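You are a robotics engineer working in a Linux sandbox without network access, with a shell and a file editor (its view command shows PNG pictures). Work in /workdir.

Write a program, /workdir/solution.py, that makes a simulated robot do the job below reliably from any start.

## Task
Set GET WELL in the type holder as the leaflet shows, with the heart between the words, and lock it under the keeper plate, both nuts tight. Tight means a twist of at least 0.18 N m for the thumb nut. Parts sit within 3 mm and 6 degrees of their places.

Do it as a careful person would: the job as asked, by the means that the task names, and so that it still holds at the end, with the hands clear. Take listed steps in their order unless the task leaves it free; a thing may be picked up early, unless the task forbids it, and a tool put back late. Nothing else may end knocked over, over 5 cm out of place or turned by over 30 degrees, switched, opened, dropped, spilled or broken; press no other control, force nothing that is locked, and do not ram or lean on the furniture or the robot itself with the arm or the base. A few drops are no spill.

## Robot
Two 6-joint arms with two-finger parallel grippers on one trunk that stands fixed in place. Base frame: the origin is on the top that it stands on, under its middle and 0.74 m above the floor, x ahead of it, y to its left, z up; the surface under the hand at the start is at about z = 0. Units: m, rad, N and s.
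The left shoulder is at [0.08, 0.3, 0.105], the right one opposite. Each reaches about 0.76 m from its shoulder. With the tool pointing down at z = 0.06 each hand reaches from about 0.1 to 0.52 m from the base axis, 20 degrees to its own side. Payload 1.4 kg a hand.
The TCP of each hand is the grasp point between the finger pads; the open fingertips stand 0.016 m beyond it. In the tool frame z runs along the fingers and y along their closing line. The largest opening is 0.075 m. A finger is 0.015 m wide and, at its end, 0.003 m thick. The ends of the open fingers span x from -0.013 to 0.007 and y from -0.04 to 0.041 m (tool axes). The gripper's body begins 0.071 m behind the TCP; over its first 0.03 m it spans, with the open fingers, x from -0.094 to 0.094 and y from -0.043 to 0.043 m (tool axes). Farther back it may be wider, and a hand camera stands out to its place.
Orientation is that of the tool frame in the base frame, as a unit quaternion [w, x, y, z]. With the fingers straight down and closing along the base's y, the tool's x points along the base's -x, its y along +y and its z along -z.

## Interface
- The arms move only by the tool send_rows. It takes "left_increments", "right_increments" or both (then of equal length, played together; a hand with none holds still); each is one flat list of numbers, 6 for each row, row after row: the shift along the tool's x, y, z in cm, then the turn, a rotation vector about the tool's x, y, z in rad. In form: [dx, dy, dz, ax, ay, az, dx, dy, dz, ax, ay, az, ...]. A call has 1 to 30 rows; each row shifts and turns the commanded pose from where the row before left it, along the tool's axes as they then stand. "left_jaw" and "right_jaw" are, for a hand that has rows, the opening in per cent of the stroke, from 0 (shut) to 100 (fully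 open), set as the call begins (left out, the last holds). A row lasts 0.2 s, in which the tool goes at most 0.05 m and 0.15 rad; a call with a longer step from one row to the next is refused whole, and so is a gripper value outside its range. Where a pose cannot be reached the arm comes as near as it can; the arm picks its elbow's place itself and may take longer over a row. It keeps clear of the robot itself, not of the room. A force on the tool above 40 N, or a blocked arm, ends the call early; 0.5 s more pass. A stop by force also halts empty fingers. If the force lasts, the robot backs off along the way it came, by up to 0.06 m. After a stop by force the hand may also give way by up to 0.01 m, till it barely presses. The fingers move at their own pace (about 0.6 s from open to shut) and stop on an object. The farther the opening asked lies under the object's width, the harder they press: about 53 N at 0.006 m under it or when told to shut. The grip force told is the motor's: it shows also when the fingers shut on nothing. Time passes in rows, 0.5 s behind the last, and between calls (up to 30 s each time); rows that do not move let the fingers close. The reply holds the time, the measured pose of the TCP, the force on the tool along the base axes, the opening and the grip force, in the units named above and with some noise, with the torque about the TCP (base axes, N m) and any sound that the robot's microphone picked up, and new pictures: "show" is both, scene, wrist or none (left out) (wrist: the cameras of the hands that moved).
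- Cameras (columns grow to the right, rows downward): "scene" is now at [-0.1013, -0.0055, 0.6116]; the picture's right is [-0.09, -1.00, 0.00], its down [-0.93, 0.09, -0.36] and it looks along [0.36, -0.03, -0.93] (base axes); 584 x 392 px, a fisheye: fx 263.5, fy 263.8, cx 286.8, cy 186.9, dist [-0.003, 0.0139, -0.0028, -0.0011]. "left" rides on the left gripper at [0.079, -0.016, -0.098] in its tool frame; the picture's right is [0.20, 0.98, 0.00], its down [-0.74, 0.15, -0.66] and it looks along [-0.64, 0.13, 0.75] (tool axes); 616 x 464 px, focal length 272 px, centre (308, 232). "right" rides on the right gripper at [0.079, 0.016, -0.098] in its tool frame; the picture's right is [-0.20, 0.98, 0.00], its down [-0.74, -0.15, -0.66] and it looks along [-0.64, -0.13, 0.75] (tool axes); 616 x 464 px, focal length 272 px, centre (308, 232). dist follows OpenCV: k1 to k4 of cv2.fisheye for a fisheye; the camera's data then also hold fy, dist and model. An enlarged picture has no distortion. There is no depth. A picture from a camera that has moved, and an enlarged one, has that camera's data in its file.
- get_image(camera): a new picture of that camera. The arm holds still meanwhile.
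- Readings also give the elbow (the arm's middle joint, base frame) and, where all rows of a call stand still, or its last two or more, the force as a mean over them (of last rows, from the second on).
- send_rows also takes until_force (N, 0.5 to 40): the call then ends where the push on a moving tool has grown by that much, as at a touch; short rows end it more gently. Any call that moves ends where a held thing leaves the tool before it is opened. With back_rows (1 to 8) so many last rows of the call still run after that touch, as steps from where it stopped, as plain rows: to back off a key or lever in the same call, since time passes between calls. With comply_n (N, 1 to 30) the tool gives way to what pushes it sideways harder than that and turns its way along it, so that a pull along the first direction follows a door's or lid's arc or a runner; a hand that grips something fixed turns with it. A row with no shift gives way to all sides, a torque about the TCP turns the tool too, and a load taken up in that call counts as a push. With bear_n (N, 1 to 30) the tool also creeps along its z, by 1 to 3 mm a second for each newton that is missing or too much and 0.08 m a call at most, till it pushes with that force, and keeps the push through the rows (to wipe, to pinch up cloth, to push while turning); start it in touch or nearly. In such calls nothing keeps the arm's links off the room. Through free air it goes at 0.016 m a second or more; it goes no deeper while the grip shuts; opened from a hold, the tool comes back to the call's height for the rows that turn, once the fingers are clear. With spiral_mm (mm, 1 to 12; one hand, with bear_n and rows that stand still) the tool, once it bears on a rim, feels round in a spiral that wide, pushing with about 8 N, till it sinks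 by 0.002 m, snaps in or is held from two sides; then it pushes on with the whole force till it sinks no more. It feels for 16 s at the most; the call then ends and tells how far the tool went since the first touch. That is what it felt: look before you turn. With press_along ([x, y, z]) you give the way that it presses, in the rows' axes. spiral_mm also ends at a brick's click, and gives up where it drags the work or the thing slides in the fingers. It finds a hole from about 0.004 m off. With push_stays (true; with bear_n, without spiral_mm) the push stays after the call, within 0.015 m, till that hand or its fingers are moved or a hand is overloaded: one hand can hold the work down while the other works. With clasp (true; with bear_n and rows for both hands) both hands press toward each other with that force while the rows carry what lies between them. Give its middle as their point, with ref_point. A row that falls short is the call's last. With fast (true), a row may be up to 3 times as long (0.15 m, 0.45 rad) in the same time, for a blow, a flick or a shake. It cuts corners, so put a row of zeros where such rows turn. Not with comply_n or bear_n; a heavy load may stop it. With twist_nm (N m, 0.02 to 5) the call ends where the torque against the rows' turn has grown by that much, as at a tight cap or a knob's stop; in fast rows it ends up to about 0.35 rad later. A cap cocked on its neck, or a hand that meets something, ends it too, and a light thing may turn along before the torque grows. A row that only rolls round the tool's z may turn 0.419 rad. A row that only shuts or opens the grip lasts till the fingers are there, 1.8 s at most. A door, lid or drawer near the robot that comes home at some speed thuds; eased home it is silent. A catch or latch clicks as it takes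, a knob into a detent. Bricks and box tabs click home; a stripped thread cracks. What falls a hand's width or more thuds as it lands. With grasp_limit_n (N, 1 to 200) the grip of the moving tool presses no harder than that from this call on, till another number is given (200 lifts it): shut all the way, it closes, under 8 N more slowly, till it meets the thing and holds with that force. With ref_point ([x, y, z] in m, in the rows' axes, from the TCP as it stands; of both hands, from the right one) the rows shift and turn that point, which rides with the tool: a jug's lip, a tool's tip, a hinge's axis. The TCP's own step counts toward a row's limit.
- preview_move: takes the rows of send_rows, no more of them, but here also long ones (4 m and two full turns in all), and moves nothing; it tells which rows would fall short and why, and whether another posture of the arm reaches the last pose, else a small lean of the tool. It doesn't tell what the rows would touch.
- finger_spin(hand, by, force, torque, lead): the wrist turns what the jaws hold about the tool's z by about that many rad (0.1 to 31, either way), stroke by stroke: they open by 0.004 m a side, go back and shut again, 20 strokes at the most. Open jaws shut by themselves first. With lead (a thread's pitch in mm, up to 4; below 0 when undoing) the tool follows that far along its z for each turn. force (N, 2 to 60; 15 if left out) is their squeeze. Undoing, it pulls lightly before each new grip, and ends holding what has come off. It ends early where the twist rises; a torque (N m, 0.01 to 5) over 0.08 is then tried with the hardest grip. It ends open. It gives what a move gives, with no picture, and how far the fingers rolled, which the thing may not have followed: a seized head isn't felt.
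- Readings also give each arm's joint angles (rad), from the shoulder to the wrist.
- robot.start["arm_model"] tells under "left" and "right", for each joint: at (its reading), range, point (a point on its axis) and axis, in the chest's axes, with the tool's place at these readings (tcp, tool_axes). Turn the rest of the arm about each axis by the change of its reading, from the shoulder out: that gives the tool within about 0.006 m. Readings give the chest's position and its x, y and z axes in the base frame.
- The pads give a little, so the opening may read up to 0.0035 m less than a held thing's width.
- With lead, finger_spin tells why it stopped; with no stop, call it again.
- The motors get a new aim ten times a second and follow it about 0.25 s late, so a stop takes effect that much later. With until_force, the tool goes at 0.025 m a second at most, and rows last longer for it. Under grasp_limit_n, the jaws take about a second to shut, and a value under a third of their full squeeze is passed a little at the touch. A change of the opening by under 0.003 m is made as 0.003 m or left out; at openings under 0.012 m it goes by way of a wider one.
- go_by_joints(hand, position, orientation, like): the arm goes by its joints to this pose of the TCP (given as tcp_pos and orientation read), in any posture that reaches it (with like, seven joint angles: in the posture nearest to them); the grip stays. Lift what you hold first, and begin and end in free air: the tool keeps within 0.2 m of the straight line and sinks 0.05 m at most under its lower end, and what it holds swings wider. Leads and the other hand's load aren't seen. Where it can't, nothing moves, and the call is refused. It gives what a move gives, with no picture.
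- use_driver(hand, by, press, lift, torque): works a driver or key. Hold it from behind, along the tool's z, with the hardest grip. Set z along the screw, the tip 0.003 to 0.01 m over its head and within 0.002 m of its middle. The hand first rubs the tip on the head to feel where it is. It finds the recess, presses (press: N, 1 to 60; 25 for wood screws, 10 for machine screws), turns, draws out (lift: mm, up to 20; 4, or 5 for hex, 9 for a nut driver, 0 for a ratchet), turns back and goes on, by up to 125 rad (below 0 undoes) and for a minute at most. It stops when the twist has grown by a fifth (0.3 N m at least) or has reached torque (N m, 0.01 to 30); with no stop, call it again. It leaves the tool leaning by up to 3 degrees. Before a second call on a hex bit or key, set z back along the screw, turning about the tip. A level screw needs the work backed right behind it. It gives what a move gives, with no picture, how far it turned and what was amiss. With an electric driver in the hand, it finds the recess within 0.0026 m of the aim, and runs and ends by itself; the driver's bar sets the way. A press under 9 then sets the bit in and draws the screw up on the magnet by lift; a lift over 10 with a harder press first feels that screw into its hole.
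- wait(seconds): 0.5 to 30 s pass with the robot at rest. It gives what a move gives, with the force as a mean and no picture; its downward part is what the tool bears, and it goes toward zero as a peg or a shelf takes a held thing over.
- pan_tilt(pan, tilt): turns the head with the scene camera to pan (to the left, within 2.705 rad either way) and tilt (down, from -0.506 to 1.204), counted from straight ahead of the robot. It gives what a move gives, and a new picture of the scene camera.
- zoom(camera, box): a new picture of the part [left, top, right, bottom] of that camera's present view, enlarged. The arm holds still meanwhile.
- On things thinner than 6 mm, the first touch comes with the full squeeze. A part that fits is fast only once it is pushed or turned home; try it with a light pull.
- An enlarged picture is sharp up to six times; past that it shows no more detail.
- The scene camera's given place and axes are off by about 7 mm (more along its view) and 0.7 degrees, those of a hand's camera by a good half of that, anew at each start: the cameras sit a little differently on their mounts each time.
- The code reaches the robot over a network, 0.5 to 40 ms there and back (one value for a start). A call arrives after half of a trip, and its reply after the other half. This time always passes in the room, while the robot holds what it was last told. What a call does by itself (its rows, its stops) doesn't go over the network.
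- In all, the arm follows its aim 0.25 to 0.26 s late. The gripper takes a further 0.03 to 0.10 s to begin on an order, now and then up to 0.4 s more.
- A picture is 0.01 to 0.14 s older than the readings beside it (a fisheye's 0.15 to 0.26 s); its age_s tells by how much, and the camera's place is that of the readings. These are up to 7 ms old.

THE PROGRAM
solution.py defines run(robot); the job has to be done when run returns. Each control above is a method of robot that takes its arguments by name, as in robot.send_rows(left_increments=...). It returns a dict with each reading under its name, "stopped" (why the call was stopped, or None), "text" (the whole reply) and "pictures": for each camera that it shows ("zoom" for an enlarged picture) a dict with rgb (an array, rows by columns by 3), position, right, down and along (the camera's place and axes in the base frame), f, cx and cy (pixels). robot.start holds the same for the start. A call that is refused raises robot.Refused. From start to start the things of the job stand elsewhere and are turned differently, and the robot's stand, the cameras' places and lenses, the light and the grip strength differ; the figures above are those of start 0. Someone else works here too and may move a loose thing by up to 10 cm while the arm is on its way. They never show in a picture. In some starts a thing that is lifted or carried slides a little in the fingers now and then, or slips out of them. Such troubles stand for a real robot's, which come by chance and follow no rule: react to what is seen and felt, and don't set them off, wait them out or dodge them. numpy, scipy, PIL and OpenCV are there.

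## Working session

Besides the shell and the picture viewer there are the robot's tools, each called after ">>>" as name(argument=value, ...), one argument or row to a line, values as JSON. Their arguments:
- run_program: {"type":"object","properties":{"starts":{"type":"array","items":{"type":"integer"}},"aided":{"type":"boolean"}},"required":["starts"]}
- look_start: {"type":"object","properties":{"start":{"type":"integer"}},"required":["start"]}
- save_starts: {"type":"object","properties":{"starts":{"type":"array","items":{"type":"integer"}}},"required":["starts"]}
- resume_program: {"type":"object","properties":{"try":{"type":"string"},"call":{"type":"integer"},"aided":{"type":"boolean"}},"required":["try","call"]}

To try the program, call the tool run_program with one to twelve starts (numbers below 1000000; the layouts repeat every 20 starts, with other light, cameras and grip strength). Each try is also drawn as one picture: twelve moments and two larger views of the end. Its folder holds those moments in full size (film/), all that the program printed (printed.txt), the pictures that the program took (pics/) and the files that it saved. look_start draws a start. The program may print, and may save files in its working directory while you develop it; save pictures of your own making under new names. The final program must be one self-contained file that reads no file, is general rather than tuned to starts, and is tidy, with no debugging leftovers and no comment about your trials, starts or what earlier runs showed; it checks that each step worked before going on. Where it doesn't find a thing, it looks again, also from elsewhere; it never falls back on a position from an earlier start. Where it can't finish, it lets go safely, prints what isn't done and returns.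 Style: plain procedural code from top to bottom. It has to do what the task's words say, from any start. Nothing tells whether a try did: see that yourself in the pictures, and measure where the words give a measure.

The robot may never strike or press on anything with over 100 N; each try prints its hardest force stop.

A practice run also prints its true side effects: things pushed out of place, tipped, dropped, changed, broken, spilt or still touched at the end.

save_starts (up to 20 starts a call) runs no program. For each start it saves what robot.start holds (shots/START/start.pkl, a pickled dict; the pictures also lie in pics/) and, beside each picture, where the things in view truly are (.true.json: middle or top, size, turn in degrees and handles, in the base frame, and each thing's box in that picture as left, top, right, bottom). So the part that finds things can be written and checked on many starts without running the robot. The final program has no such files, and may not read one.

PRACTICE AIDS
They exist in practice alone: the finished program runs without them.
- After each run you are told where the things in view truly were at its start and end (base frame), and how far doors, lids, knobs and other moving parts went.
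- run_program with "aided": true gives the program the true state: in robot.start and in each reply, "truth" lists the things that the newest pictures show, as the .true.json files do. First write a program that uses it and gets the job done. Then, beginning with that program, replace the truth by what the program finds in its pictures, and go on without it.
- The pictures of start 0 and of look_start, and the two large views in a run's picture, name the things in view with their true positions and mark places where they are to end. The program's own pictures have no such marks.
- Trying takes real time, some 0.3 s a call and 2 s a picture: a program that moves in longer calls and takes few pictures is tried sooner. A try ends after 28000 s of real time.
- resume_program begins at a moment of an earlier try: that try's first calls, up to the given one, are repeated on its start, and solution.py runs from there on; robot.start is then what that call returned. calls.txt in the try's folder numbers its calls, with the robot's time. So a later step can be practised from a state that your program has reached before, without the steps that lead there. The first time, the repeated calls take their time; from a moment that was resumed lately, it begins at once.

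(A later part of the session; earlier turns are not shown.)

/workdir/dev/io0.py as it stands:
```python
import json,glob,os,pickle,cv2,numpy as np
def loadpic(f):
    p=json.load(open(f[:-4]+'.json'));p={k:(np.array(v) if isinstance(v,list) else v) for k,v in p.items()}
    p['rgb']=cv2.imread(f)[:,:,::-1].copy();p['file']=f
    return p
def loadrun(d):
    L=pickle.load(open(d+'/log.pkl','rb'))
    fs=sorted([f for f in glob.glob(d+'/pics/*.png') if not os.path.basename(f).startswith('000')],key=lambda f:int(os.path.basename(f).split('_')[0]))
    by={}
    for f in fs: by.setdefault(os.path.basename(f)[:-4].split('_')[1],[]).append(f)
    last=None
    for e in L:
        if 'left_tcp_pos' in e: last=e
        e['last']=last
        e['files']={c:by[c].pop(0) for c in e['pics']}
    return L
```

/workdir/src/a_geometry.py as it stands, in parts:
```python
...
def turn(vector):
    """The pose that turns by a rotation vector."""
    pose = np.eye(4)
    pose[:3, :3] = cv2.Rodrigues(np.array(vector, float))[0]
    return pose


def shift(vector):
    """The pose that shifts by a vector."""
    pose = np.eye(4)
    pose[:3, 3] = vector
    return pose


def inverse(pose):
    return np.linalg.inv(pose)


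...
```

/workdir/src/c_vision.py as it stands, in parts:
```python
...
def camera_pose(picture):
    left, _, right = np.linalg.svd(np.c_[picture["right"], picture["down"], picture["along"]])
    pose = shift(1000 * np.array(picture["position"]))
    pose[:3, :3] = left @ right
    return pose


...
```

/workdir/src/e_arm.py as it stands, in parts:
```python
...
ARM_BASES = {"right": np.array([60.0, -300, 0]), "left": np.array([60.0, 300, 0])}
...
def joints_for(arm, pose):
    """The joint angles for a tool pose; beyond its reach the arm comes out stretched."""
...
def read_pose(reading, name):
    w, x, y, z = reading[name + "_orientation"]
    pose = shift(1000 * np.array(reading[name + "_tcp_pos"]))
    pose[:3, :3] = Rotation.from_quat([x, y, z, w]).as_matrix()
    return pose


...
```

```bash
cd /workdir; cat src/c_vision.py src/d_find.py
```

```text
# ---------------------------------------------------------------- pictures

def camera_pose(picture):
    left, _, right = np.linalg.svd(np.c_[picture["right"], picture["down"], picture["along"]])
    pose = shift(1000 * np.array(picture["position"]))
    pose[:3, :3] = left @ right
    return pose


def make_view(picture):
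    """A pinhole picture with its camera's pose, a smoothed copy for edges and its level of grain."""
    rgb = np.ascontiguousarray(picture["rgb"][..., :3], np.uint8)
    soft = cv2.GaussianBlur(np.sqrt(rgb.astype(np.float32) + 4), (0, 0), 0.7)
    grain = float(np.median(length(soft[::3, 1::2][:, :200] - soft[::3, ::2][:, :200])))
    return {"rgb": rgb, "soft": soft, "grain": max(0.06, grain), "f": float(picture["f"]),
            "centre": np.array([picture["cx"], picture["cy"]]) - 0.5, "pose": camera_pose(picture)}


def project(view, points):
    seen = apply(inverse(view["pose"]), points)
    return seen[..., :2] / np.maximum(seen[..., 2:], 1.0) * view["f"] + view["centre"]


def camera_rays(view, pixels):
    flat = (np.asarray(pixels, float) - view["centre"]) / view["f"]
    return np.concatenate([flat, np.ones_like(flat[..., :1])], -1)


def on_level(view, pixels, height):
    """Where the rays through the pixels meet a level plane."""
    rays = camera_rays(view, pixels) @ view["pose"][:3, :3].T
    eye = view["pose"][:3, 3]
    return eye + rays * (height - eye[2]) / np.minimum(rays[..., 2:], -1e-3)


def in_picture(view, pixels, margin=4):
    rows, columns = view["rgb"].shape[:2]
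    return ((pixels > margin) & (pixels < np.array([columns, rows]) - 1 - margin)).all(-1)


def sample(image, pixels):
    pixels = np.asarray(pixels, np.float32)
    return cv2.remap(image, pixels[..., 0], pixels[..., 1], cv2.INTER_LINEAR, borderMode=cv2.BORDER_REPLICATE)


def flat_picture(view, image, pose, half_x, half_y, step):
    """The image as it lies on the x-y plane of a pose, with x to the right and y upward."""
    x, y = np.meshgrid(np.arange(step / 2 - half_x, half_x, step), np.arange(half_y - step / 2, -half_y, -step))
    return sample(image, project(view, apply(pose, np.stack([x, y, 0 * x], -1))))


def outline_mask(view, solids):
    mask = np.zeros(view["rgb"].shape[:2], np.uint8)
    for corners in solids:
        hull = cv2.convexHull(np.round(8 * np.clip(project(view, corners), -4000, 4000)).astype(np.int32))
        cv2.fillConvexPoly(mask, hull, 1, shift=3)
    return mask > 0


def colours(view, blur=1.0):
    """Red, green and blue, smoothed and kept above zero."""
    return np.moveaxis(cv2.GaussianBlur(view["rgb"].astype(np.float32), (0, 0), blur) + 3, -1, 0)


def mat_mask(view):
    red, green, blue = colours(view, 1.5)
    return (green > 1.16 * red) & (blue > 0.62 * green) & (blue < 1.08 * green)


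def pieces(mask, least):
    """The pixels of each connected piece of a mask that has at least so many."""
    count, labels, stats, _ = cv2.connectedComponentsWithStats(mask.astype(np.uint8))
    return [np.argwhere(labels == k)[:, ::-1].astype(float) for k in range(1, count) if stats[k, 4] >= least]


# ---------------------------------------------------------------- the camera's pose from the mat's grid

def grid_lines(view):
    """Points on the mat's thin bright lines, and the lines' directions there."""
    scale = float(np.clip(0.6 + view["f"] / 600, 1.0, 2.6))
    size = 2 * round(2 * scale) + 1
    on_mat = cv2.erode(mat_mask(view).astype(np.uint8), np.ones((size, size), np.uint8), borderValue=0) > 0
    if on_mat.sum() < 2000:
        return np.zeros((0, 2)), np.zeros((0, 2))
    grey = cv2.GaussianBlur(np.log(view["rgb"].astype(np.float32).sum(2) + 20), (0, 0), scale)
    slope_y, slope_x = np.gradient(grey)
    xx, yy = (cv2.Sobel(grey, cv2.CV_32F, dx, dy, ksize=1) for dx, dy in ((2, 0), (0, 2)))
    xy = np.gradient(slope_x, axis=0)
    even, odd = (cv2.GaussianBlur(part, (0, 0), 1.5 * scale) for part in (xx - yy, 2 * xy))
    angle, strength = 0.5 * np.arctan2(-odd, -even), np.hypot(even, odd)
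    nx, ny = np.cos(angle), np.sin(angle)
    bend = xx * nx * nx + 2 * xy * nx * ny + yy * ny * ny
    offset = -(slope_x * nx + slope_y * ny) / np.minimum(bend, -1e-9)
    crest = on_mat & (np.abs(offset * nx) <= 0.5) & (np.abs(offset * ny) <= 0.5) & (-bend > 0.6 * strength)
    crest &= strength > 2 * np.percentile(strength[on_mat], 40)
    y, x = np.nonzero(crest)
    keep = slice(None, None, len(x) // 4000 + 1)
    return np.c_[x + (offset * nx)[crest], y + (offset * ny)[crest]][keep], np.c_[-ny[crest], nx[crest]][keep]


def grid_pose(view, guess):
    """The camera's pose in the grid's frame, true in x and y up to whole squares; None if the grid is unclear."""
    pixels, directions = grid_lines(view)
    if len(pixels) < 300:
        return None
    rays, axes = camera_rays(view, pixels), guess[:3, :3]
    planes = unit(np.cross(rays, np.c_[directions, np.zeros(len(rays))]))
    for width in (0.15, 0.1, 0.06, 0.04, 0.03, 0.03):
        normals = planes @ axes.T
        along = (np.abs(normals[:, 1]) < np.abs(normals[:, 0])).astype(int)
        miss, slopes = normals[np.arange(len(along)), along], np.cross(normals, np.eye(3)[along])
        weighted = slopes.T / (1 + (miss / width) ** 2) ** 2
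        axes = turn(np.linalg.solve(weighted @ slopes + np.eye(3), -weighted @ miss))[:3, :3] @ axes
    keep = (np.abs(miss) < 0.12) & (unit(rays @ axes.T)[:, 2] < -0.35)
    rays, across = rays[keep], 1 - along[keep]
    if np.bincount(across, minlength=2).min() < 80:
        return None
    each, ways = np.arange(len(rays)), rays @ axes.T
    spans = -ways[each, across] / ways[:, 2]
    heights = guess[2, 3] - MAT_TOP + np.arange(-20, 20, 0.5)
    waves = np.exp(2j * np.pi * np.outer(heights, spans) / GRID) * unit(ways)[:, 2] ** 2
    sums = np.array([waves[:, across == axis].sum(1) for axis in (0, 1)])
    best = np.abs(sums).sum(0).argmax()
    eye = np.r_[-np.angle(sums[:, best]) * GRID / (2 * np.pi), heights[best]]
    for width in (3, 2, 1, 0.7, 0.5, 0.3, 0.3, 0.3):
        ways = rays @ axes.T
        spans = -ways[each, across] / ways[:, 2]
        slopes = np.c_[np.eye(2)[across], spans] * (-eye[2] / ways[:, 2:])
        blur = length((slopes @ axes)[:, :2]) / 120
        miss = wrap(eye[across] + eye[2] * spans, GRID) / blur
        slopes = np.c_[np.eye(2)[across], spans, np.cross(ways, slopes)] / blur[:, None]
        weighted = slopes.T / (1 + (miss / width) ** 2) ** 2
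        step = np.linalg.solve(weighted @ slopes + 1e-6 * np.eye(6), -weighted @ miss)
        eye, axes = eye + step[:3], turn(step[3:])[:3, :3] @ axes
    spread = np.sqrt(np.diag(np.linalg.inv(weighted @ slopes + 1e-6 * np.eye(6))))
    pose = shift(eye + Z * MAT_TOP)
    pose[:3, :3] = axes
    clear = (np.abs(miss) < 0.4).mean() > 0.66 and spread[3:].max() < 0.01
    return pose if clear and length(difference(pose, guess)[3:]) < 15 * DEGREE else None


# ---------------------------------------------------------------- fitting a thing's edges to a picture

def placed(pose, edges):
    result = (edges.reshape(-1, 4, 3) @ pose[:3, :3].T).reshape(-1, 12)
    result[:, :3] += pose[:3, 3]
    return result


def hidden(view, points, solids):
    """Which points lie behind any of the convex solids."""
    result = np.zeros(len(points), bool)
    ways = unit(view["pose"][:3, 3] - points)
    for corners in solids:
        faces = ConvexHull(corners).equations
        rates = ways @ faces[:, :3].T
        meets = -(points @ faces[:, :3].T + faces[:, 3]) / np.where(np.abs(rates) < 1e-9, 1e-9, rates)
        enter, leave = np.where(rates < 0, meets, -1e9).max(1), np.where(rates >= 0, meets, 1e9).min(1)
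        result |= (enter < leave) & (leave > 0.3)
    return result


def visible_edges(view, shape, pose, others=()):
    edges = placed(pose, shape["edges"])
    ways = unit(view["pose"][:3, 3] - edges[:, :3])
    keep = np.maximum((ways * edges[:, 6:9]).sum(1), (ways * edges[:, 9:]).sum(1)) > 0.1
    keep &= in_picture(view, project(view, edges[:, :3]))
    keep[keep] = ~hidden(view, edges[keep, :3], [apply(pose, core) for core in shape["cores"]] + list(others))
    return shape["edges"][keep]


def nearest_edges(view, edges, width):
    """For each point of placed edges: the normal in the picture, the way to an edge there and that edge's weight."""
    pixels = project(view, edges[:, :3])
    along = unit(project(view, edges[:, :3] + 0.1 * edges[:, 3:6]) - pixels)
    normals = np.c_[-along[:, 1], along[:, 0]]
    offsets = np.arange(-int(3 * width) - 2.5, int(3 * width) + 2.6, 0.5)
    lines = pixels[:, None] + offsets[:, None] * normals[:, None]
    profiles = sum(sample(view["soft"], lines + k * along[:, None]) for k in range(-2, 3)) / 5
    steps = length(profiles[:, 2:] - profiles[:, :-2])
    before, peak, after = steps[:, :-2], steps[:, 1:-1], steps[:, 2:]
    places = offsets[2:-2] + 0.25 * np.clip((before - after) / np.minimum(before - 2 * peak + after, -1e-6), -2, 2)
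    strength = np.clip(np.where((peak > before) & (peak >= after), peak, 0) / view["grain"] - 1.1, 0, 4)
    best = (np.arange(len(edges)), (strength ** 0.7 * np.exp(-0.5 * (places / width) ** 2)).argmax(1))
    return normals, places[best], np.minimum(strength[best] / 2.5, 1)


def fit_edges(view, shape, pose, spread, reach=1.0, others=(), about=None):
    """Moves a shape from pose onto the edges within reach in the picture; gives its pose and how well it matches.

    spread tells how far the shape may lie from the pose `about` along and about each base axis.
    """
    about = pose if about is None else about
    firmness = np.diag(1 / np.square(spread, dtype=float))
    eye, axes = view["pose"][:3, 3], view["pose"][:3, :3]
    first = max(1.0, reach * view["f"] / length(pose[:3, 3] - eye))
    for count, width in enumerate(np.geomspace(first, 0.8, 8)):
        if count % 3 == 0:
            shown = visible_edges(view, shape, pose, others)
        if len(shown) < 12:
            return pose, 0.0
        edges = placed(pose, shown)
        normals, miss, weights = nearest_edges(view, edges, width)
        seen = (edges[:, :3] - eye) @ axes
        slopes = np.c_[normals, -(normals * seen[:, :2]).sum(1) / seen[:, 2]] * view["f"] / seen[:, 2:] @ axes.T
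        slopes = np.c_[slopes, np.cross(edges[:, :3] - pose[:3, 3], slopes)]
        weighted = slopes.T * weights / (1 + (miss / width) ** 2) ** 2 * min(1, 200 / len(miss)) / width ** 2
        pull = weighted @ miss + firmness @ difference(about, pose)
        pose = nudged(pose, np.linalg.solve(weighted @ slopes + firmness, pull))
    _, miss, weights = nearest_edges(view, placed(pose, shown), 1.0)
    return pose, float(np.mean(weights * np.exp(-0.5 * miss ** 2)))


def search_edges(view, shape, pose, spread, shifts, angles=(0,), others=(), tries=5):
    """Tries a shape at all the shifts and turns about z, fits the likeliest places and gives the best fit."""
    shown = visible_edges(view, shape, pose, others)
    if len(shown) < 12:
        return pose, 0.0
    shown = shown[::len(shown) // 300 + 1]
    gap = np.sort(length(shifts - shifts[0]))[1]
    size = int(0.5 * gap * view["f"] / length(pose[:3, 3] - view["pose"][:3, 3]) + 0.5) * 2 + 1
    down, across = np.gradient(cv2.GaussianBlur(view["soft"], (0, 0), 1.0), axis=(0, 1))
    maps = []
    for angle in np.arange(8) * np.pi / 8:
        ahead = length(across * np.cos(angle) + down * np.sin(angle))
        aside = length(down * np.cos(angle) - across * np.sin(angle))
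        strength = np.tanh(np.maximum(ahead - 1.5 * aside, 0) / (2 * view["grain"])).astype(np.float32)
        maps.append(cv2.blur(cv2.dilate(strength, np.ones((size, size), np.uint8)), (size, size)))
    maps = np.pad(maps, ((0, 0), (1, 1), (1, 1)), constant_values=0.25)
    scores = []
    for angle in angles:
        edges = placed(nudged(pose, np.r_[0, 0, 0, Z * angle]), shown)
        along = project(view, edges[:, :3] + 0.1 * edges[:, 3:6]) - project(view, edges[:, :3])
        kinds = np.round(np.arctan2(along[:, 0], -along[:, 1]) * 8 / np.pi).astype(int) % 8
        pixels = np.clip(project(view, edges[:, :3] + shifts[:, None]) + 1.5, 0, np.array(maps.shape[:0:-1]) - 1)
        scores.append(maps[kinds, pixels[..., 1].astype(int), pixels[..., 0].astype(int)].mean(1))
    scores, fits = np.array(scores), []
    for _ in range(tries):
        angle, place = np.unravel_index(scores.argmax(), scores.shape)
        start = nudged(pose, np.r_[shifts[place], Z * angles[angle]])
        fits.append(fit_edges(view, shape, start, spread, 0.7 * gap, others, pose))
        scores[:, length(shifts - shifts[place]) < 1.6 * gap] = 0
    return max(fits, key=lambda fit: fit[1])


def lattice(gap, *reaches):
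    """Shifts a gap apart, within a reach along each of x, y and z."""
    return np.array(list(itertools.product(*[np.arange(-(r // gap), r // gap + 1) * gap for r in reaches])), float)


# ---------------------------------------------------------------- finding the things in a picture

def resting_turns():
    """The ways in which a block may rest: upright, leaning on the mat's edge, or fallen over."""
    groups = [[np.eye(4)]]
    groups.append([turn(tilt * DEGREE * np.array([np.cos(a), np.sin(a), 0]))
                   for tilt in (14, 28) for a in np.arange(6) * np.pi / 6])
    groups.append([turn(Y * np.pi / 2)])
    groups.append([turn(X * np.pi / 2), turn(X * 107 * DEGREE)])
    groups.append([turn(X * np.pi)])
    spins = np.array([turn(Z * a) for a in np.arange(0, 360, 4) * DEGREE])
    return [(spins[:, None] @ np.array(group)).reshape(-1, 4, 4) for group in groups]


RESTING_TURNS = resting_turns()
BLOCK_CORNERS = np.vstack([box(8, 13, 1, 12.2), box(7.9, 8.9, 24, 24)[::2]])
BLOCK_MIDDLE = Z * 12
SIGN_STEP = 0.4
SIGNS = sign_masks(SIGN_STEP)


def brass_mask(view):
    red, green, blue = colours(view)
    yellow = np.log(np.maximum(green, 0.75 * red) / blue)
    return (yellow > np.clip(np.median(yellow), 0, 0.3) + 0.33) & (red > 0.6 * green)


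def brass_pieces(view):
    """The pixels of each patch of brass that is about as large as a block."""
    found = []
    scale = view["f"] / view["pose"][2, 3]
    size = np.ones((max(2, round(0.6 * scale)),) * 2, np.uint8)
    mask = cv2.morphologyEx(brass_mask(view).astype(np.uint8), cv2.MORPH_OPEN, size)
    for pixels in pieces(cv2.morphologyEx(mask, cv2.MORPH_CLOSE, np.ones((round(1.5 * scale),) * 2, np.uint8)), 40):
        spot = on_level(view, pixels.mean(0), 17)
        width = max(cv2.minAreaRect(pixels.astype(np.float32))[1]) * length(spot - view["pose"][:3, 3]) / view["f"]
        if 16 < width < 50 and in_picture(view, pixels, 0).all():
            found.append(pixels)
    return found


def outline_guesses(view, pixels, turns, count):
    """The block poses, out of the given turns, whose outlines are most like a patch of pixels."""
    ways = np.c_[np.cos(np.arange(24) * np.pi / 12), np.sin(np.arange(24) * np.pi / 12)]
    corners = (BLOCK_CORNERS - BLOCK_MIDDLE) @ turns[:, :3, :3].transpose(0, 2, 1)
    heights, middle = MAT_TOP / 2 + 1 - corners[..., 2].min(1, keepdims=True), pixels.mean(0, keepdims=True)
    outlines = (project(view, corners + on_level(view, middle, heights)[:, None]) @ ways.T).max(1)
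    miss = (pixels @ ways.T).max(0) - outlines
    offsets = miss @ ways / 12
    errors = (miss - offsets @ ways.T).std(1)
    poses = turns.copy()
    poses[:, :3, 3] = on_level(view, middle + offsets, heights) - turns[:, :3, :3] @ BLOCK_MIDDLE
    guesses = []
    for _ in range(count):
        guesses.append(poses[errors.argmin()])
        alike = (np.abs(poses[:, :3, 0] @ guesses[-1][:3, 0]) > 0.97) & (poses[:, :3, 2] @ guesses[-1][:3, 2] > 0.97)
        errors[alike] = np.inf
    return guesses


def read_sign(view, pose):
    """The sign on a block's face, how well it matches, and the block's pose turned to the sign's top."""
    face = pose @ shift(Z * (BLOCK_TOP + 0.4))
    if unit(view["pose"][:3, 3] - face[:3, 3]) @ face[:3, 2] < 0.3:
        return None, 0.0, pose
    green = np.log(colours(view, 0.6)[1])
    darkness = -flat_picture(view, green, face, 8, 9, SIGN_STEP)
    blur = max(1.0, 0.9 * length(face[:3, 3] - view["pose"][:3, 3]) / view["f"] / SIGN_STEP)
    matches = []
    for name, mask in SIGNS.items():
        pattern = cv2.GaussianBlur(mask.astype(np.float32), (0, 0), blur)[3:-3, 2:-2]
        for half_turns in (0, 1):
            match = cv2.matchTemplate(darkness, np.rot90(pattern, 2 * half_turns).copy(), cv2.TM_CCOEFF_NORMED).max()
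            matches.append((float(match), name, half_turns))
    match, name, half_turns = max(matches)
    return (name, match, pose @ turn(Z * np.pi * half_turns)) if match > 0.62 else (None, 0.0, pose)


def fit_block(view, pixels, others=()):
    """The block that a patch of brass shows, in whatever way it rests."""
    patch = np.zeros(view["rgb"].shape[:2], np.uint8)
    cv2.fillConvexPoly(patch, cv2.convexHull(pixels.astype(np.int32)), 1)
    fits = []
    for turns, count, sway, bonus in zip(RESTING_TURNS, (2, 5, 2, 2, 2), (0.015, 0.15, 0.05, 0.08, 0.03), (0.06, 0, 0, 0, 0)):
        for guess in outline_guesses(view, pixels, turns, count):
            pose, score = fit_edges(view, BLOCK, guess, [4, 4, 3, sway, sway, 0.15], 1.3, others)
            outline = outline_mask(view, [apply(pose, BLOCK_CORNERS)])
            overlap = (outline & (patch > 0)).sum() / (outline | (patch > 0)).sum()
            sign, match, pose = read_sign(view, pose)
            fits.append({"kind": "block", "pose": pose, "sign": sign, "match": match, "score": score,
                         "merit": score + overlap + 0.4 * match + bonus})
        if max(fit["merit"] for fit in fits) > 2.0:
            break
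    return max(fits, key=lambda fit: fit["merit"])
```

```bash
cd /workdir; cat src/e_arm.py; cat dev/dv.py
```

```text
# ---------------------------------------------------------------- the arms

ARM_BASES = {"right": np.array([60.0, -300, 0]), "left": np.array([60.0, 300, 0])}
SHOULDER_AT, UPPER_ARM, FOREARM, WRIST = np.array([20.0, 0, 105]), 264.0, np.array([245.0, 0, 60]), 74.0
TOOL_OFFSET = np.array([44.0, 0, 166.2])
DOWNWARD = turn(Y * np.pi)
JOINT_LOW, JOINT_HIGH = np.array([[-2.4, -1.4, 0.35, -1.47, -1.45, -1.98], [2.4, 1.9, 2.95, 1.47, 1.45, 1.98]])
JOINT_FRICTION = np.array([6, 15, 14, 10, 10, 11]) * 1e-3
STROKE, TRAVEL_HEIGHT = 75.0, 95.0
HAND_BODY = box(42, 60, -130, -66) - X * 28
HAND_POINTS = box(25, 20, 0, 0)[::2] + Z * FINGERTIP


def tool_at(arm, joints):
    """The tool's pose for swing, shoulder, elbow, wrist pitch, wrist side and roll."""
    swing, shoulder, elbow, pitch, side, roll = joints
    return (shift(arm["base"]) @ turn(Z * swing) @ shift(SHOULDER_AT) @ turn(Y * shoulder) @ shift(Z * UPPER_ARM)
            @ turn(Y * (elbow - np.pi / 2)) @ shift(FOREARM) @ turn(Y * (pitch - np.pi / 2)) @ shift(-Z * WRIST)
            @ turn(X * side) @ turn(Z * roll) @ DOWNWARD @ shift(TOOL_OFFSET))


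def polar(arm, pose):
    """A tool pose as swing, the wrist's distance from the arm's base, the tool's height, lean, side lean and roll."""
    wrist = apply(pose, -TOOL_OFFSET) - arm["base"]
    swing = np.arctan2(wrist[1], wrist[0])
    axes = turn(-Z * swing) @ pose @ DOWNWARD
    return np.array([swing, length(wrist[:2]), pose[2, 3], np.arctan2(axes[0, 2], axes[2, 2]),
                     -np.arcsin(np.clip(axes[1, 2], -1, 1)), np.arctan2(axes[1, 0], axes[1, 1])])


def from_polar(arm, place):
    swing, distance, height, lean, side, roll = place
    pose = (shift(arm["base"]) @ turn(Z * swing) @ shift(X * distance) @ turn(Y * lean) @ turn(X * side)
            @ turn(Z * roll) @ DOWNWARD @ shift(TOOL_OFFSET))
    pose[2, 3] = height
    return pose


def joints_for(arm, pose):
    """The joint angles for a tool pose; beyond its reach the arm comes out stretched."""
    swing, distance, _, lean, side, roll = polar(arm, pose)
    ahead = distance - SHOULDER_AT[0] + WRIST * np.sin(lean)
    up = apply(pose, -TOOL_OFFSET)[2] - SHOULDER_AT[2] + WRIST * np.cos(lean)
    span, forearm = np.hypot(ahead, up), length(FOREARM)
    at_shoulder = np.arccos(np.clip((UPPER_ARM ** 2 + span ** 2 - forearm ** 2) / (2 * UPPER_ARM * span), -1, 1))
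    at_elbow = np.arccos(np.clip((UPPER_ARM ** 2 + forearm ** 2 - span ** 2) / (2 * UPPER_ARM * forearm), -1, 1))
    shoulder, elbow = np.arctan2(ahead, up) - at_shoulder, np.pi - at_elbow + np.arctan2(FOREARM[2], FOREARM[0])
    return np.array([swing, shoulder, elbow, lean + np.pi - shoulder - elbow, side, roll])


def joint_room(arm, pose):
    """How far the tightest joint is from its limit at a pose."""
    joints = joints_for(arm, pose) - arm["errors"]
    return min((joints - JOINT_LOW).min(), (JOINT_HIGH - joints).min())


def read_pose(reading, name):
    w, x, y, z = reading[name + "_orientation"]
    pose = shift(1000 * np.array(reading[name + "_tcp_pos"]))
    pose[:3, :3] = Rotation.from_quat([x, y, z, w]).as_matrix()
    return pose


def make_arm(robot, name):
    """An arm's state. Its joints truly stand at their readings plus errors, and trail their aims by lag."""
    tool = read_pose(robot.start, name)
    arm = {"robot": robot, "name": name, "base": ARM_BASES[name], "reading": robot.start, "command": tool,
           "mount": inverse(tool) @ camera_pose(robot.start["pictures"][name]), "grid": None,
           "offsets": np.zeros(6), "errors": np.zeros(6), "lag": np.array([-JOINT_FRICTION, JOINT_FRICTION]),
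           "in_step": False, "parked": False}
    return arm


def joints_now(arm):
    return joints_for(arm, read_pose(arm["reading"], arm["name"]))


def tool_now(arm):
    return tool_at(arm, joints_now(arm) + arm["errors"])


def gap_now(arm):
    return 1000 * arm["reading"][arm["name"] + "_finger_gap"]


def rows_through(start, poses, longest=45.0, widest=0.14):
    """The rows that lead the commanded pose from start through the poses."""
    rows = []
    for pose in poses:
        step = difference(pose, start)
        count = int(max(length(step[:3]) / longest, length(step[3:]) / widest)) + 1
        for _ in range(count):
            rows.append(np.r_[step[:3] @ start[:3, :3] / 10, step[3:] @ start[:3, :3]] / count)
            start = nudged(start, step / count)
    return np.array(rows).reshape(-1, 6)


def send(arm, aims, rest=1, gap=None, **options):
    """Runs the arm through joint aims and lets it rest for some rows; raises if it does not get through."""
    name, poses = arm["name"], [tool_at(arm, aim) for aim in aims]
    rows = np.vstack([rows_through(arm["command"], poses), np.zeros((rest, 6))])
    if gap is not None:
        options[name + "_jaw"] = float(np.clip(100 * gap / STROKE, 0, 100))
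    arm["parked"] = False
    for part in np.array_split(rows, (len(rows) + 29) // 30):
        arm["reading"] = arm["robot"].send_rows(**{name + "_increments": part.ravel().tolist()}, **options)
        trouble = arm["reading"]["stopped"] or ("out of reach" if "out of reach" in arm["reading"]["text"] else None)
        if trouble:
            arm["command"], arm["in_step"] = read_pose(arm["reading"], name), False
            raise RuntimeError(f"the {name} arm stopped: {trouble}")
    arm["command"] = poses[-1] if poses else arm["command"]


def get_in_step(arm):
    """Makes the commanded pose known again, by a move that sets it outright. Needs free air."""
    name, reading = arm["name"], arm["reading"]
    arm["command"] = read_pose(reading, name)
    arm["reading"] = arm["robot"].go_by_joints(hand=name, position=reading[name + "_tcp_pos"],
                                               orientation=reading[name + "_orientation"],
                                               like=reading[name + "_joint angles"])
    arm["in_step"] = True


def follow(arm, poses, share=1.0, learn=True, **options):
    """Moves the tool through the poses, aiming each joint ahead by as much as its friction holds it back."""
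    before, aim = joints_now(arm), joints_for(arm, arm["command"])
    middle, half = arm["lag"].mean(0), (arm["lag"][1] - arm["lag"][0]) / 2
    aims, reached, ways = [], before, np.zeros(6)
    for pose in poses:
        goal = joints_for(arm, pose) - arm["errors"]
        moving = np.abs(goal - reached) > 0.001
        ways = np.where(moving, np.sign(goal - reached), ways)
        aim, reached = np.where(moving, goal + middle + share * half * ways, aim), np.where(moving, goal, reached)
        aims.append(aim)
    send(arm, aims, **options)
    if learn:
        after = joints_now(arm)
        for side, way in enumerate((-1, 1)):
            stuck = way * (after - before) < 0.0015
            known = (ways == way) & (~stuck | (way * (aim - after - arm["lag"][side]) > 0))
            arm["lag"][side] += known * np.where(stuck, 1.0, 0.6) * (aim - after - arm["lag"][side])
        width = np.clip(arm["lag"][1] - arm["lag"][0], 0.8 * JOINT_FRICTION, 3.5 * JOINT_FRICTION)
        arm["lag"] = np.clip(arm["lag"].mean(0), -0.04, 0.04) + np.outer([-0.5, 0.5], width)


def line(start, end, step=15.0):
    way = difference(end, start)
    count = int(max(length(way[:3]) / step, length(way[3:]) / 0.08)) + 1
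    return [nudged(start, way * k / count) for k in range(1, count + 1)]


def farthest(pose, other, points):
    """The most that any of the points differs between two poses."""
    return length(apply(pose, points) - apply(other, points)).max()


def move_to(arm, target, within=1.0, points=HAND_POINTS, **options):
    """Moves the tool straight through free air, and corrects it till the points of the tool are within bounds."""
    follow(arm, line(tool_now(arm), target), 0.8, **options)
    for _ in range(8):
        if farthest(tool_now(arm), target, points) < within:
            break
        follow(arm, [target])


def press_to(arm, target, step=3.0):
    """Moves the tool slowly toward a pose that it may not reach for what it meets; gives how far it stays above."""
    for pose in line(tool_now(arm), target, step):
        follow(arm, [pose], 0.9, learn=False)
    return tool_now(arm)[2, 3] - target[2, 3]


def route(arm, start, end):
    """Tool poses from start to end, clear above the things and well away from the arm's own base."""
    first, last = polar(arm, start), polar(arm, end)
    height = max(first[2], last[2], TRAVEL_HEIGHT)
    corners = [first, np.r_[first[:2], height, first[3:]], np.r_[first[0], max(first[1], 230), height, first[3:]],
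               np.r_[last[0], max(last[1], 230), height, last[3:]], np.r_[last[:2], height, last[3:]], last]
    poses = []
    for here, there in zip(corners, corners[1:]):
        way = np.abs(there - here)
        spin = abs((there - here)[[0, 5]].sum()) + way[3] + way[4]
        for share in np.linspace(0, 1, int(np.ceil(max((450 * way[0] + way[1] + way[2]) / 35, spin / 0.11))) + 1)[1:]:
            place = here + share * (there - here)
            while joint_room(arm, from_polar(arm, place)) < 0 and place[3] > there[3] - 0.6:
                place[3] -= 0.03
            poses.append(from_polar(arm, place if place[3] > there[3] - 0.6 else here + share * (there - here)))
    return poses or [end]


def clear_of_itself(arm, poses):
    """Asks the robot whether the arm can pass through the poses."""
    poses = poses[len(poses) % (len(poses) // 20 + 1)::len(poses) // 20 + 1] + poses[-1:]
    aims = [tool_at(arm, joints_for(arm, pose) - arm["errors"]) for pose in poses]
    rows = rows_through(arm["command"], aims, np.inf, np.inf)
    reply = arm["robot"].preview_move(**{arm["name"] + "_increments": rows.ravel().tolist()})
    return "fall short" not in reply["text"]


def travel(arm, target, **options):
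    arm["errors"] = arm["offsets"]
    follow(arm, route(arm, tool_now(arm), target), 0.8, rest=2, **options)


def park(arm, swing=1.0):
    """Swings the arm aside, away from the other one."""
    travel(arm, from_polar(arm, [swing * np.sign(arm["base"][1]), 250, 160, 0, 0, 0]))
    arm["parked"] = swing > 0.5


def set_gap(arm, gap, **options):
    send(arm, [], rest=4, gap=gap, **options)
    return gap_now(arm)


# ---------------------------------------------------------------- the hand cameras

def look(arm):
    """A picture from the hand's camera. Where the mat's grid shows, it corrects the arm's errors at this place."""
    reply = arm["robot"].get_image(camera=arm["name"])
    view = make_view(reply["pictures"][arm["name"]])
    view["pose"] = tool_now(arm) @ arm["mount"]
    guess = inverse(arm["grid"]) @ view["pose"]
    seen = grid_pose(view, guess)
    if seen is not None:
        seen[:2, 3] = guess[:2, 3] + wrap(seen[:2, 3] - guess[:2, 3], GRID)
        if length(difference(seen, guess) / [9, 9, 7, 0.05, 0.05, 0.05]) < 1:
            view["pose"] = arm["grid"] @ seen
            arm["errors"] = joints_for(arm, view["pose"] @ inverse(arm["mount"])) - joints_now(arm)
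    return view


def look_closely(arm, point, half_width):
    """An enlarged picture from the hand's camera that takes in so much to either side of a point."""
    whole = make_view(arm["robot"].start["pictures"][arm["name"]])
    whole["pose"] = tool_now(arm) @ arm["mount"]
    size = np.array(whole["rgb"].shape[1::-1])
    half = size / 2 * np.clip(2 * half_width * whole["f"] / length(point - whole["pose"][:3, 3]) / size[1], 0.17, 1)
    middle = np.clip(project(whole, point), half, size - half)
    reply = arm["robot"].zoom(camera=arm["name"], box=np.round(np.r_[middle - half, middle + half]).astype(int).tolist())
    view = make_view(reply["pictures"]["zoom"])
    view["pose"] = whole["pose"]
    return view


def hand_solids(arm):
    return [apply(tool_now(arm), corners) for corners in finger_shape(gap_now(arm))["solids"] + [HAND_BODY]]


def find_fingers(arm):
    """Corrects the camera's place on the hand by where it sees the open fingers; says whether it saw them."""
    view = {**look_closely(arm, apply(tool_now(arm), Z * 2), 42), "pose": arm["mount"]}
    spread = [6, 6, 6, 0.002, 0.002, 0.002]
    pose, score = search_edges(view, finger_shape(gap_now(arm)), np.eye(4), spread, lattice(1.5, 12, 12, 12), tries=12)
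    if score > 0.6:
        arm["mount"] = inverse(pose) @ arm["mount"]
    return score > 0.6


def fit_arm(arm, sightings):
    """Finds the joints' offsets, the camera's turn on its mount and the grid's place from sightings of the grid."""
    def unpack(values):
        return np.r_[0, values[:5]], turn(values[5:8]) @ arm["mount"], standing(*values[8:10], 0, values[10])

    def gaps(values):
        offsets, mount, grid = unpack(values)
        return np.array([difference(inverse(grid) @ tool_at(arm, joints + offsets) @ mount, seen)
                         for joints, seen in sightings])

    def misfit(values, sideways):
        found = gaps(values)
        found[:, :2] = sideways * wrap(found[:, :2], GRID)
        doubts = [0.015, 0.015, 0.025, 0.03, 0.035, 0.006, 0.006, 0.006]
        return np.r_[(found / [1.3, 1.3, 1, 0.006, 0.006, 0.006]).ravel(), values[:8] / doubts]

    def solve(values, sideways):
        return least_squares(misfit, values, args=(sideways,), loss="soft_l1", x_scale="jac", max_nfev=12)

    level, fits = solve(np.zeros(11), 0).x, []
    for roll in np.arange(-0.09, 0.1, 0.03):
        values = level + roll * np.isin(np.arange(11), (4, 10))
        values[8:10] += np.angle(np.exp(2j * np.pi * gaps(values)[:, :2] / GRID).sum(0)) * GRID / (2 * np.pi)
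        fits.append(solve(values, 1))
    arm["offsets"], arm["mount"], arm["grid"] = unpack(min(fits, key=lambda fit: fit.cost).x)
    arm["errors"] = arm["offsets"]


def calibrate(arm):
    """Learns how far the arm and its camera truly are from their readings, by looking at the mat from several poses."""
    get_in_step(arm)
    inward = -np.sign(arm["base"][1])
    places = [(0.3, 330, 115, 0, 0, 0.3), (0.5, 400, 110, -0.3, 0, -0.9), (0.85, 390, 110, -0.1, 0, 0),
              (0.9, 290, 115, 0, 0.25, 0.7), (0.6, 330, 110, 0, 0, 1.5), (0.35, 240, 130, -0.1, -0.2, 0.8),
              (0.75, 240, 110, 0, 0, -0.3), (0.7, 350, 150, -0.3, 0, 0.6), (1.0, 350, 105, 0, 0, -0.8),
              (0.15, 300, 120, 0, 0, 1.0)]
    sightings, fingers = [], False
    for place in places:
        travel(arm, from_polar(arm, np.array(place) * [inward, 1, 1, 1, inward, inward]), gap=STROKE)
        fingers = fingers or find_fingers(arm)
        view = make_view(arm["robot"].get_image(camera=arm["name"])["pictures"][arm["name"]])
        seen = grid_pose(view, tool_now(arm) @ arm["mount"])
        sightings += [] if seen is None else [(joints_now(arm), seen)]
        if fingers and len(sightings) >= 7:
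            break
    if not fingers or len(sightings) < 4:
        raise RuntimeError(f"the {arm['name']} camera does not show its fingers and the mat's grid")
    fit_arm(arm, sightings)


import glob,os,sys,json,pickle
for f in sorted(glob.glob('/workdir/src/[a-y]_*.py')): exec(compile(open(f).read(),f,'exec'))
sys.path.append('/workdir');from mont import mont
from io0 import loadpic,loadrun
np.set_printoptions(precision=3,suppress=True,linewidth=170)
def V(f):
    if not f.startswith('/'): f=glob.glob('/workdir/runs/'+f.split(':')[0]+'*/pics/'+f.split(':')[1]+'*.png')[-1]
    v=make_view(loadpic(f));v['file']=f;return v
def draw(v,items,s=2,crop=None,gamma=0.7):
    im=cv2.resize((255*(v['rgb'][:,:,::-1]/255.)**gamma).astype('u1'),None,fx=s,fy=s,interpolation=cv2.INTER_CUBIC)
    for k,P in enumerate(items):
        for u,w in (project(v,P[:,:3])+.5)*s-.5:
            if 1<u<im.shape[1]-2 and 1<w<im.shape[0]-2: im[int(round(w)),int(round(u))-1:int(round(u))+1]=[(255,0,255),(255,255,0),(0,0,255),(0,255,0)][k%4]
    if crop is not None:
        c=(project(v,crop[0])*s).astype(int);h=crop[1];im=cv2.copyMakeBorder(im,h,h,h,h,0)[max(0,c[1]):max(0,c[1])+2*h,max(0,c[0]):max(0,c[0])+2*h]
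    return im
def bundle(obs,model,par,fixed,widths=(3,2,2,1.5,1.5,1,1,.8,.8),damp=3.):
    """obs: dicts view,pose,spread,(others),(key),(arg); poses sharing key are one"""
    names=[k for k in par if k not in fixed];K=len(names);keys=sorted({o.setdefault('key',i) for i,o in enumerate(obs)},key=str)
    for o in obs: o.setdefault('about',o['pose'])
    for wd in widths:
        H=np.zeros((K+6*len(keys),)*2);b=np.zeros(len(H));sc=[]
        for o in obs:
            v=o['view'];arg=o.get('arg',());M=model(par,*arg);E=M['edges'];vis=visible_edges(v,M,o['pose'],o.get('others',()))
            ok=(E[:,None,:6]==vis[None,:,:6]).all(2).any(1)
            e=placed(o['pose'],E[ok]);w_=max(.7,wd*v['f']/900);n,m,w=nearest_edges(v,e,w_);p0=project(v,e[:,:3])
            J=np.zeros((len(m),len(H)));i=K+6*keys.index(o['key'])
            for k in range(K): J[:,k]=((project(v,apply(o['pose'],model({**par,names[k]:par[names[k]]+1e-4},*arg)['edges'][ok,:3]))-p0)*n).sum(1)/1e-4
            for k in range(6): J[:,i+k]=((project(v,apply(nudged(o['pose'],np.eye(6)[k]*1e-5),E[ok,:3]))-p0)*n).sum(1)/1e-5
            W=w/(1+(m/w_)**2)**2;H+=(J.T*W)@J;b+=(J.T*W)@m;F=1/np.square(o['spread'],dtype=float);H[i:i+6,i:i+6]+=np.diag(F);b[i:i+6]+=F*difference(o['about'],o['pose'])
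            sc.append(np.mean(w*np.exp(-.5*m*m)))
        dx=np.linalg.solve(H+np.diag([damp]*K+[1e-6]*6*len(keys)),b)
        for k in range(K): par[names[k]]+=dx[k]
        for o in obs: i=K+6*keys.index(o['key']);o['pose']=nudged(o['pose'],dx[i:i+6])
    print(np.round(sc,2));print({k:round(float(v),2) for k,v in par.items()})
def tool_read(r,h):
    q=r[h+'_orientation'];T=shift(1000*np.array(r[h+'_tcp_pos']));T[:3,:3]=Rotation.from_quat([*q[1:],q[0]]).as_matrix();return T
```

```bash
cd /workdir; cat > dev/a20.py <<'E'
from dv import *
import sys
L=pickle.load(open('/workdir/runs/008_start%s/log.pkl'%sys.argv[1],'rb'))
arm={'base':ARM_BASES['right']}
cmd=None
st=L[0][2]
for h in ('left','right'):
    print(h,(inverse(read_pose(st,h))@camera_pose(st['pictures'][h]))[:3,3])
for i,(n,kw,r) in enumerate(L):
    if n=='go_by_joints' and kw['hand']=='right': cmd=read_pose({'right_orientation':kw['orientation'],'right_tcp_pos':kw['position']},'right')
    if n=='send_rows' and 'right_increments' in kw:
        for row in np.reshape(kw['right_increments'],(-1,6)): cmd=cmd@shift(row[:3]*10)@turn(row[3:])
        j=joints_for(arm,read_pose(r,'right'));a=joints_for(arm,cmd)
        if int(sys.argv[2])<=i<=int(sys.argv[3]): print(i,len(kw['right_increments'])//6,'t %.1f'%r['time'],'dAim',((a-pa)*1e3).round(1),'dJ',((j-pj)*1e3).round(1),'lag',((a-j)*1e3).round(1))
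        pa,pj=a,j
E
cd dev; python a20.py 12 54 91; python a20.py 0 24 57
```

```text
Traceback (most recent call last):
  File "/workdir/dev/a20.py", line 3, in <module>
    L=pickle.load(open('/workdir/runs/008_start%s/log.pkl'%sys.argv[1],'rb'))
                  ~~~~^^^^^^^^^^^^^^^^^^^^^^^^^^^^^^^^^^^^^^^^^^^^^^^^^^^^^^
FileNotFoundError: [Errno 2] No such file or directory: '/workdir/runs/008_start12/log.pkl'
Traceback (most recent call last):
  File "/workdir/dev/a20.py", line 3, in <module>
    L=pickle.load(open('/workdir/runs/008_start%s/log.pkl'%sys.argv[1],'rb'))
                  ~~~~^^^^^^^^^^^^^^^^^^^^^^^^^^^^^^^^^^^^^^^^^^^^^^^^^^^^^^
FileNotFoundError: [Errno 2] No such file or directory: '/workdir/runs/008_start0/log.pkl'
```

```bash
cd /workdir; ls -la runs/008_start12 runs/007_start4 runs/006_start8; ls runs/008_start12/pics | head -30; head -30 runs/008_start12/calls.txt | cut -c1-250; cat dev/io0.py
```

```text
runs/006_start8:
total 1496
drwxr-xr-x  4 agent agent    4096 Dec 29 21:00 .
drwxr-xr-x 14 agent agent    4096 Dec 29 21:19 ..
-rw-r--r--  1 agent agent     725 Jan  1  1970 calls.txt
drwxr-xr-x  2 agent agent    4096 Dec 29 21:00 film
-rw-r--r--  1 agent agent 1317463 Jan  1  1970 film.png
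-rw-r--r--  1 agent agent  178624 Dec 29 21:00 log.pkl
drwxr-xr-x  2 agent agent    4096 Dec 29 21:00 pics
-rw-r--r--  1 agent agent    2662 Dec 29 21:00 printed.txt
-rw-r--r--  1 agent agent    7285 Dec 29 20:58 solution.py

runs/007_start4:
total 1420
drwxr-xr-x  4 agent agent    4096 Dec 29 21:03 .
drwxr-xr-x 14 agent agent    4096 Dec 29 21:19 ..
-rw-r--r--  1 agent agent    2773 Jan  1  1970 calls.txt
drwxr-xr-x  2 agent agent    4096 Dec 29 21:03 film
-rw-r--r--  1 agent agent 1226933 Jan  1  1970 film.png
-rw-r--r--  1 agent agent  179287 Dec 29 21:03 log.pkl
drwxr-xr-x  2 agent agent    4096 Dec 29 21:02 pics
-rw-r--r--  1 agent agent   13002 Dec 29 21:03 printed.txt
-rw-r--r--  1 agent agent    6900 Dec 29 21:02 solution.py

runs/008_start12:
total 1352
drwxr-xr-x  4 agent agent    4096 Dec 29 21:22 .
drwxr-xr-x 14 agent agent    4096 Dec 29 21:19 ..
-rw-r--r--  1 agent agent    3876 Jan  1  1970 calls.txt
drwxr-xr-x  2 agent agent    4096 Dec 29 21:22 film
-rw-r--r--  1 agent agent 1308650 Jan  1  1970 film.png
drwxr-xr-x  2 agent agent    4096 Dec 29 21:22 pics
-rw-r--r--  1 agent agent    6642 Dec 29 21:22 printed.txt
-rw-r--r--  1 agent agent   44845 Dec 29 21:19 solution.py
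000_left.json
000_left.png
000_right.json
000_right.png
000_scene.json
000_scene.png
006_zoom.json
006_zoom.png
007_right.json
007_right.png
010_right.json
010_right.png
012_right.json
012_right.png
015_right.json
015_right.png
017_right.json
017_right.png
020_right.json
020_right.png
022_right.json
022_right.png
026_right.json
026_right.png
037_right.json
037_right.png
046_right.json
046_right.png
050_right.json
050_right.png
1 0.8 s go_by_joints
2 5.6 s send_rows
3 6.3 s go_by_joints
4 8.7 s send_rows
5 8.7 s zoom
6 9.3 s get_image
7 12.9 s send_rows
8 13.0 s get_image
9 17.0 s send_rows
10 17.0 s get_image
11 20.4 s send_rows
12 20.4 s get_image
13 23.0 s send_rows
14 23.1 s get_image
15 26.7 s send_rows
16 26.7 s get_image
17 29.9 s send_rows
18 29.9 s get_image
19 30.9 s preview_move
20 34.1 s send_rows
21 34.1 s get_image
22 35.1 s send_rows
23 36.1 s send_rows
24 37.0 s send_rows
25 37.9 s send_rows
26 38.9 s send_rows
27 39.8 s send_rows
28 40.8 s send_rows
29 41.7 s send_rows
30 42.6 s send_rows
import json,glob,os,pickle,cv2,numpy as np
def loadpic(f):
    p=json.load(open(f[:-4]+'.json'));p={k:(np.array(v) if isinstance(v,list) else v) for k,v in p.items()}
    p['rgb']=cv2.imread(f)[:,:,::-1].copy();p['file']=f
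    return p
def loadrun(d):
    L=pickle.load(open(d+'/log.pkl','rb'))
    fs=sorted([f for f in glob.glob(d+'/pics/*.png') if not os.path.basename(f).startswith('000')],key=lambda f:int(os.path.basename(f).split('_')[0]))
    by={}
    for f in fs: by.setdefault(os.path.basename(f)[:-4].split('_')[1],[]).append(f)
    last=None
    for e in L:
        if 'left_tcp_pos' in e: last=e
        e['last']=last
        e['files']={c:by[c].pop(0) for c in e['pics']}
    return L
```

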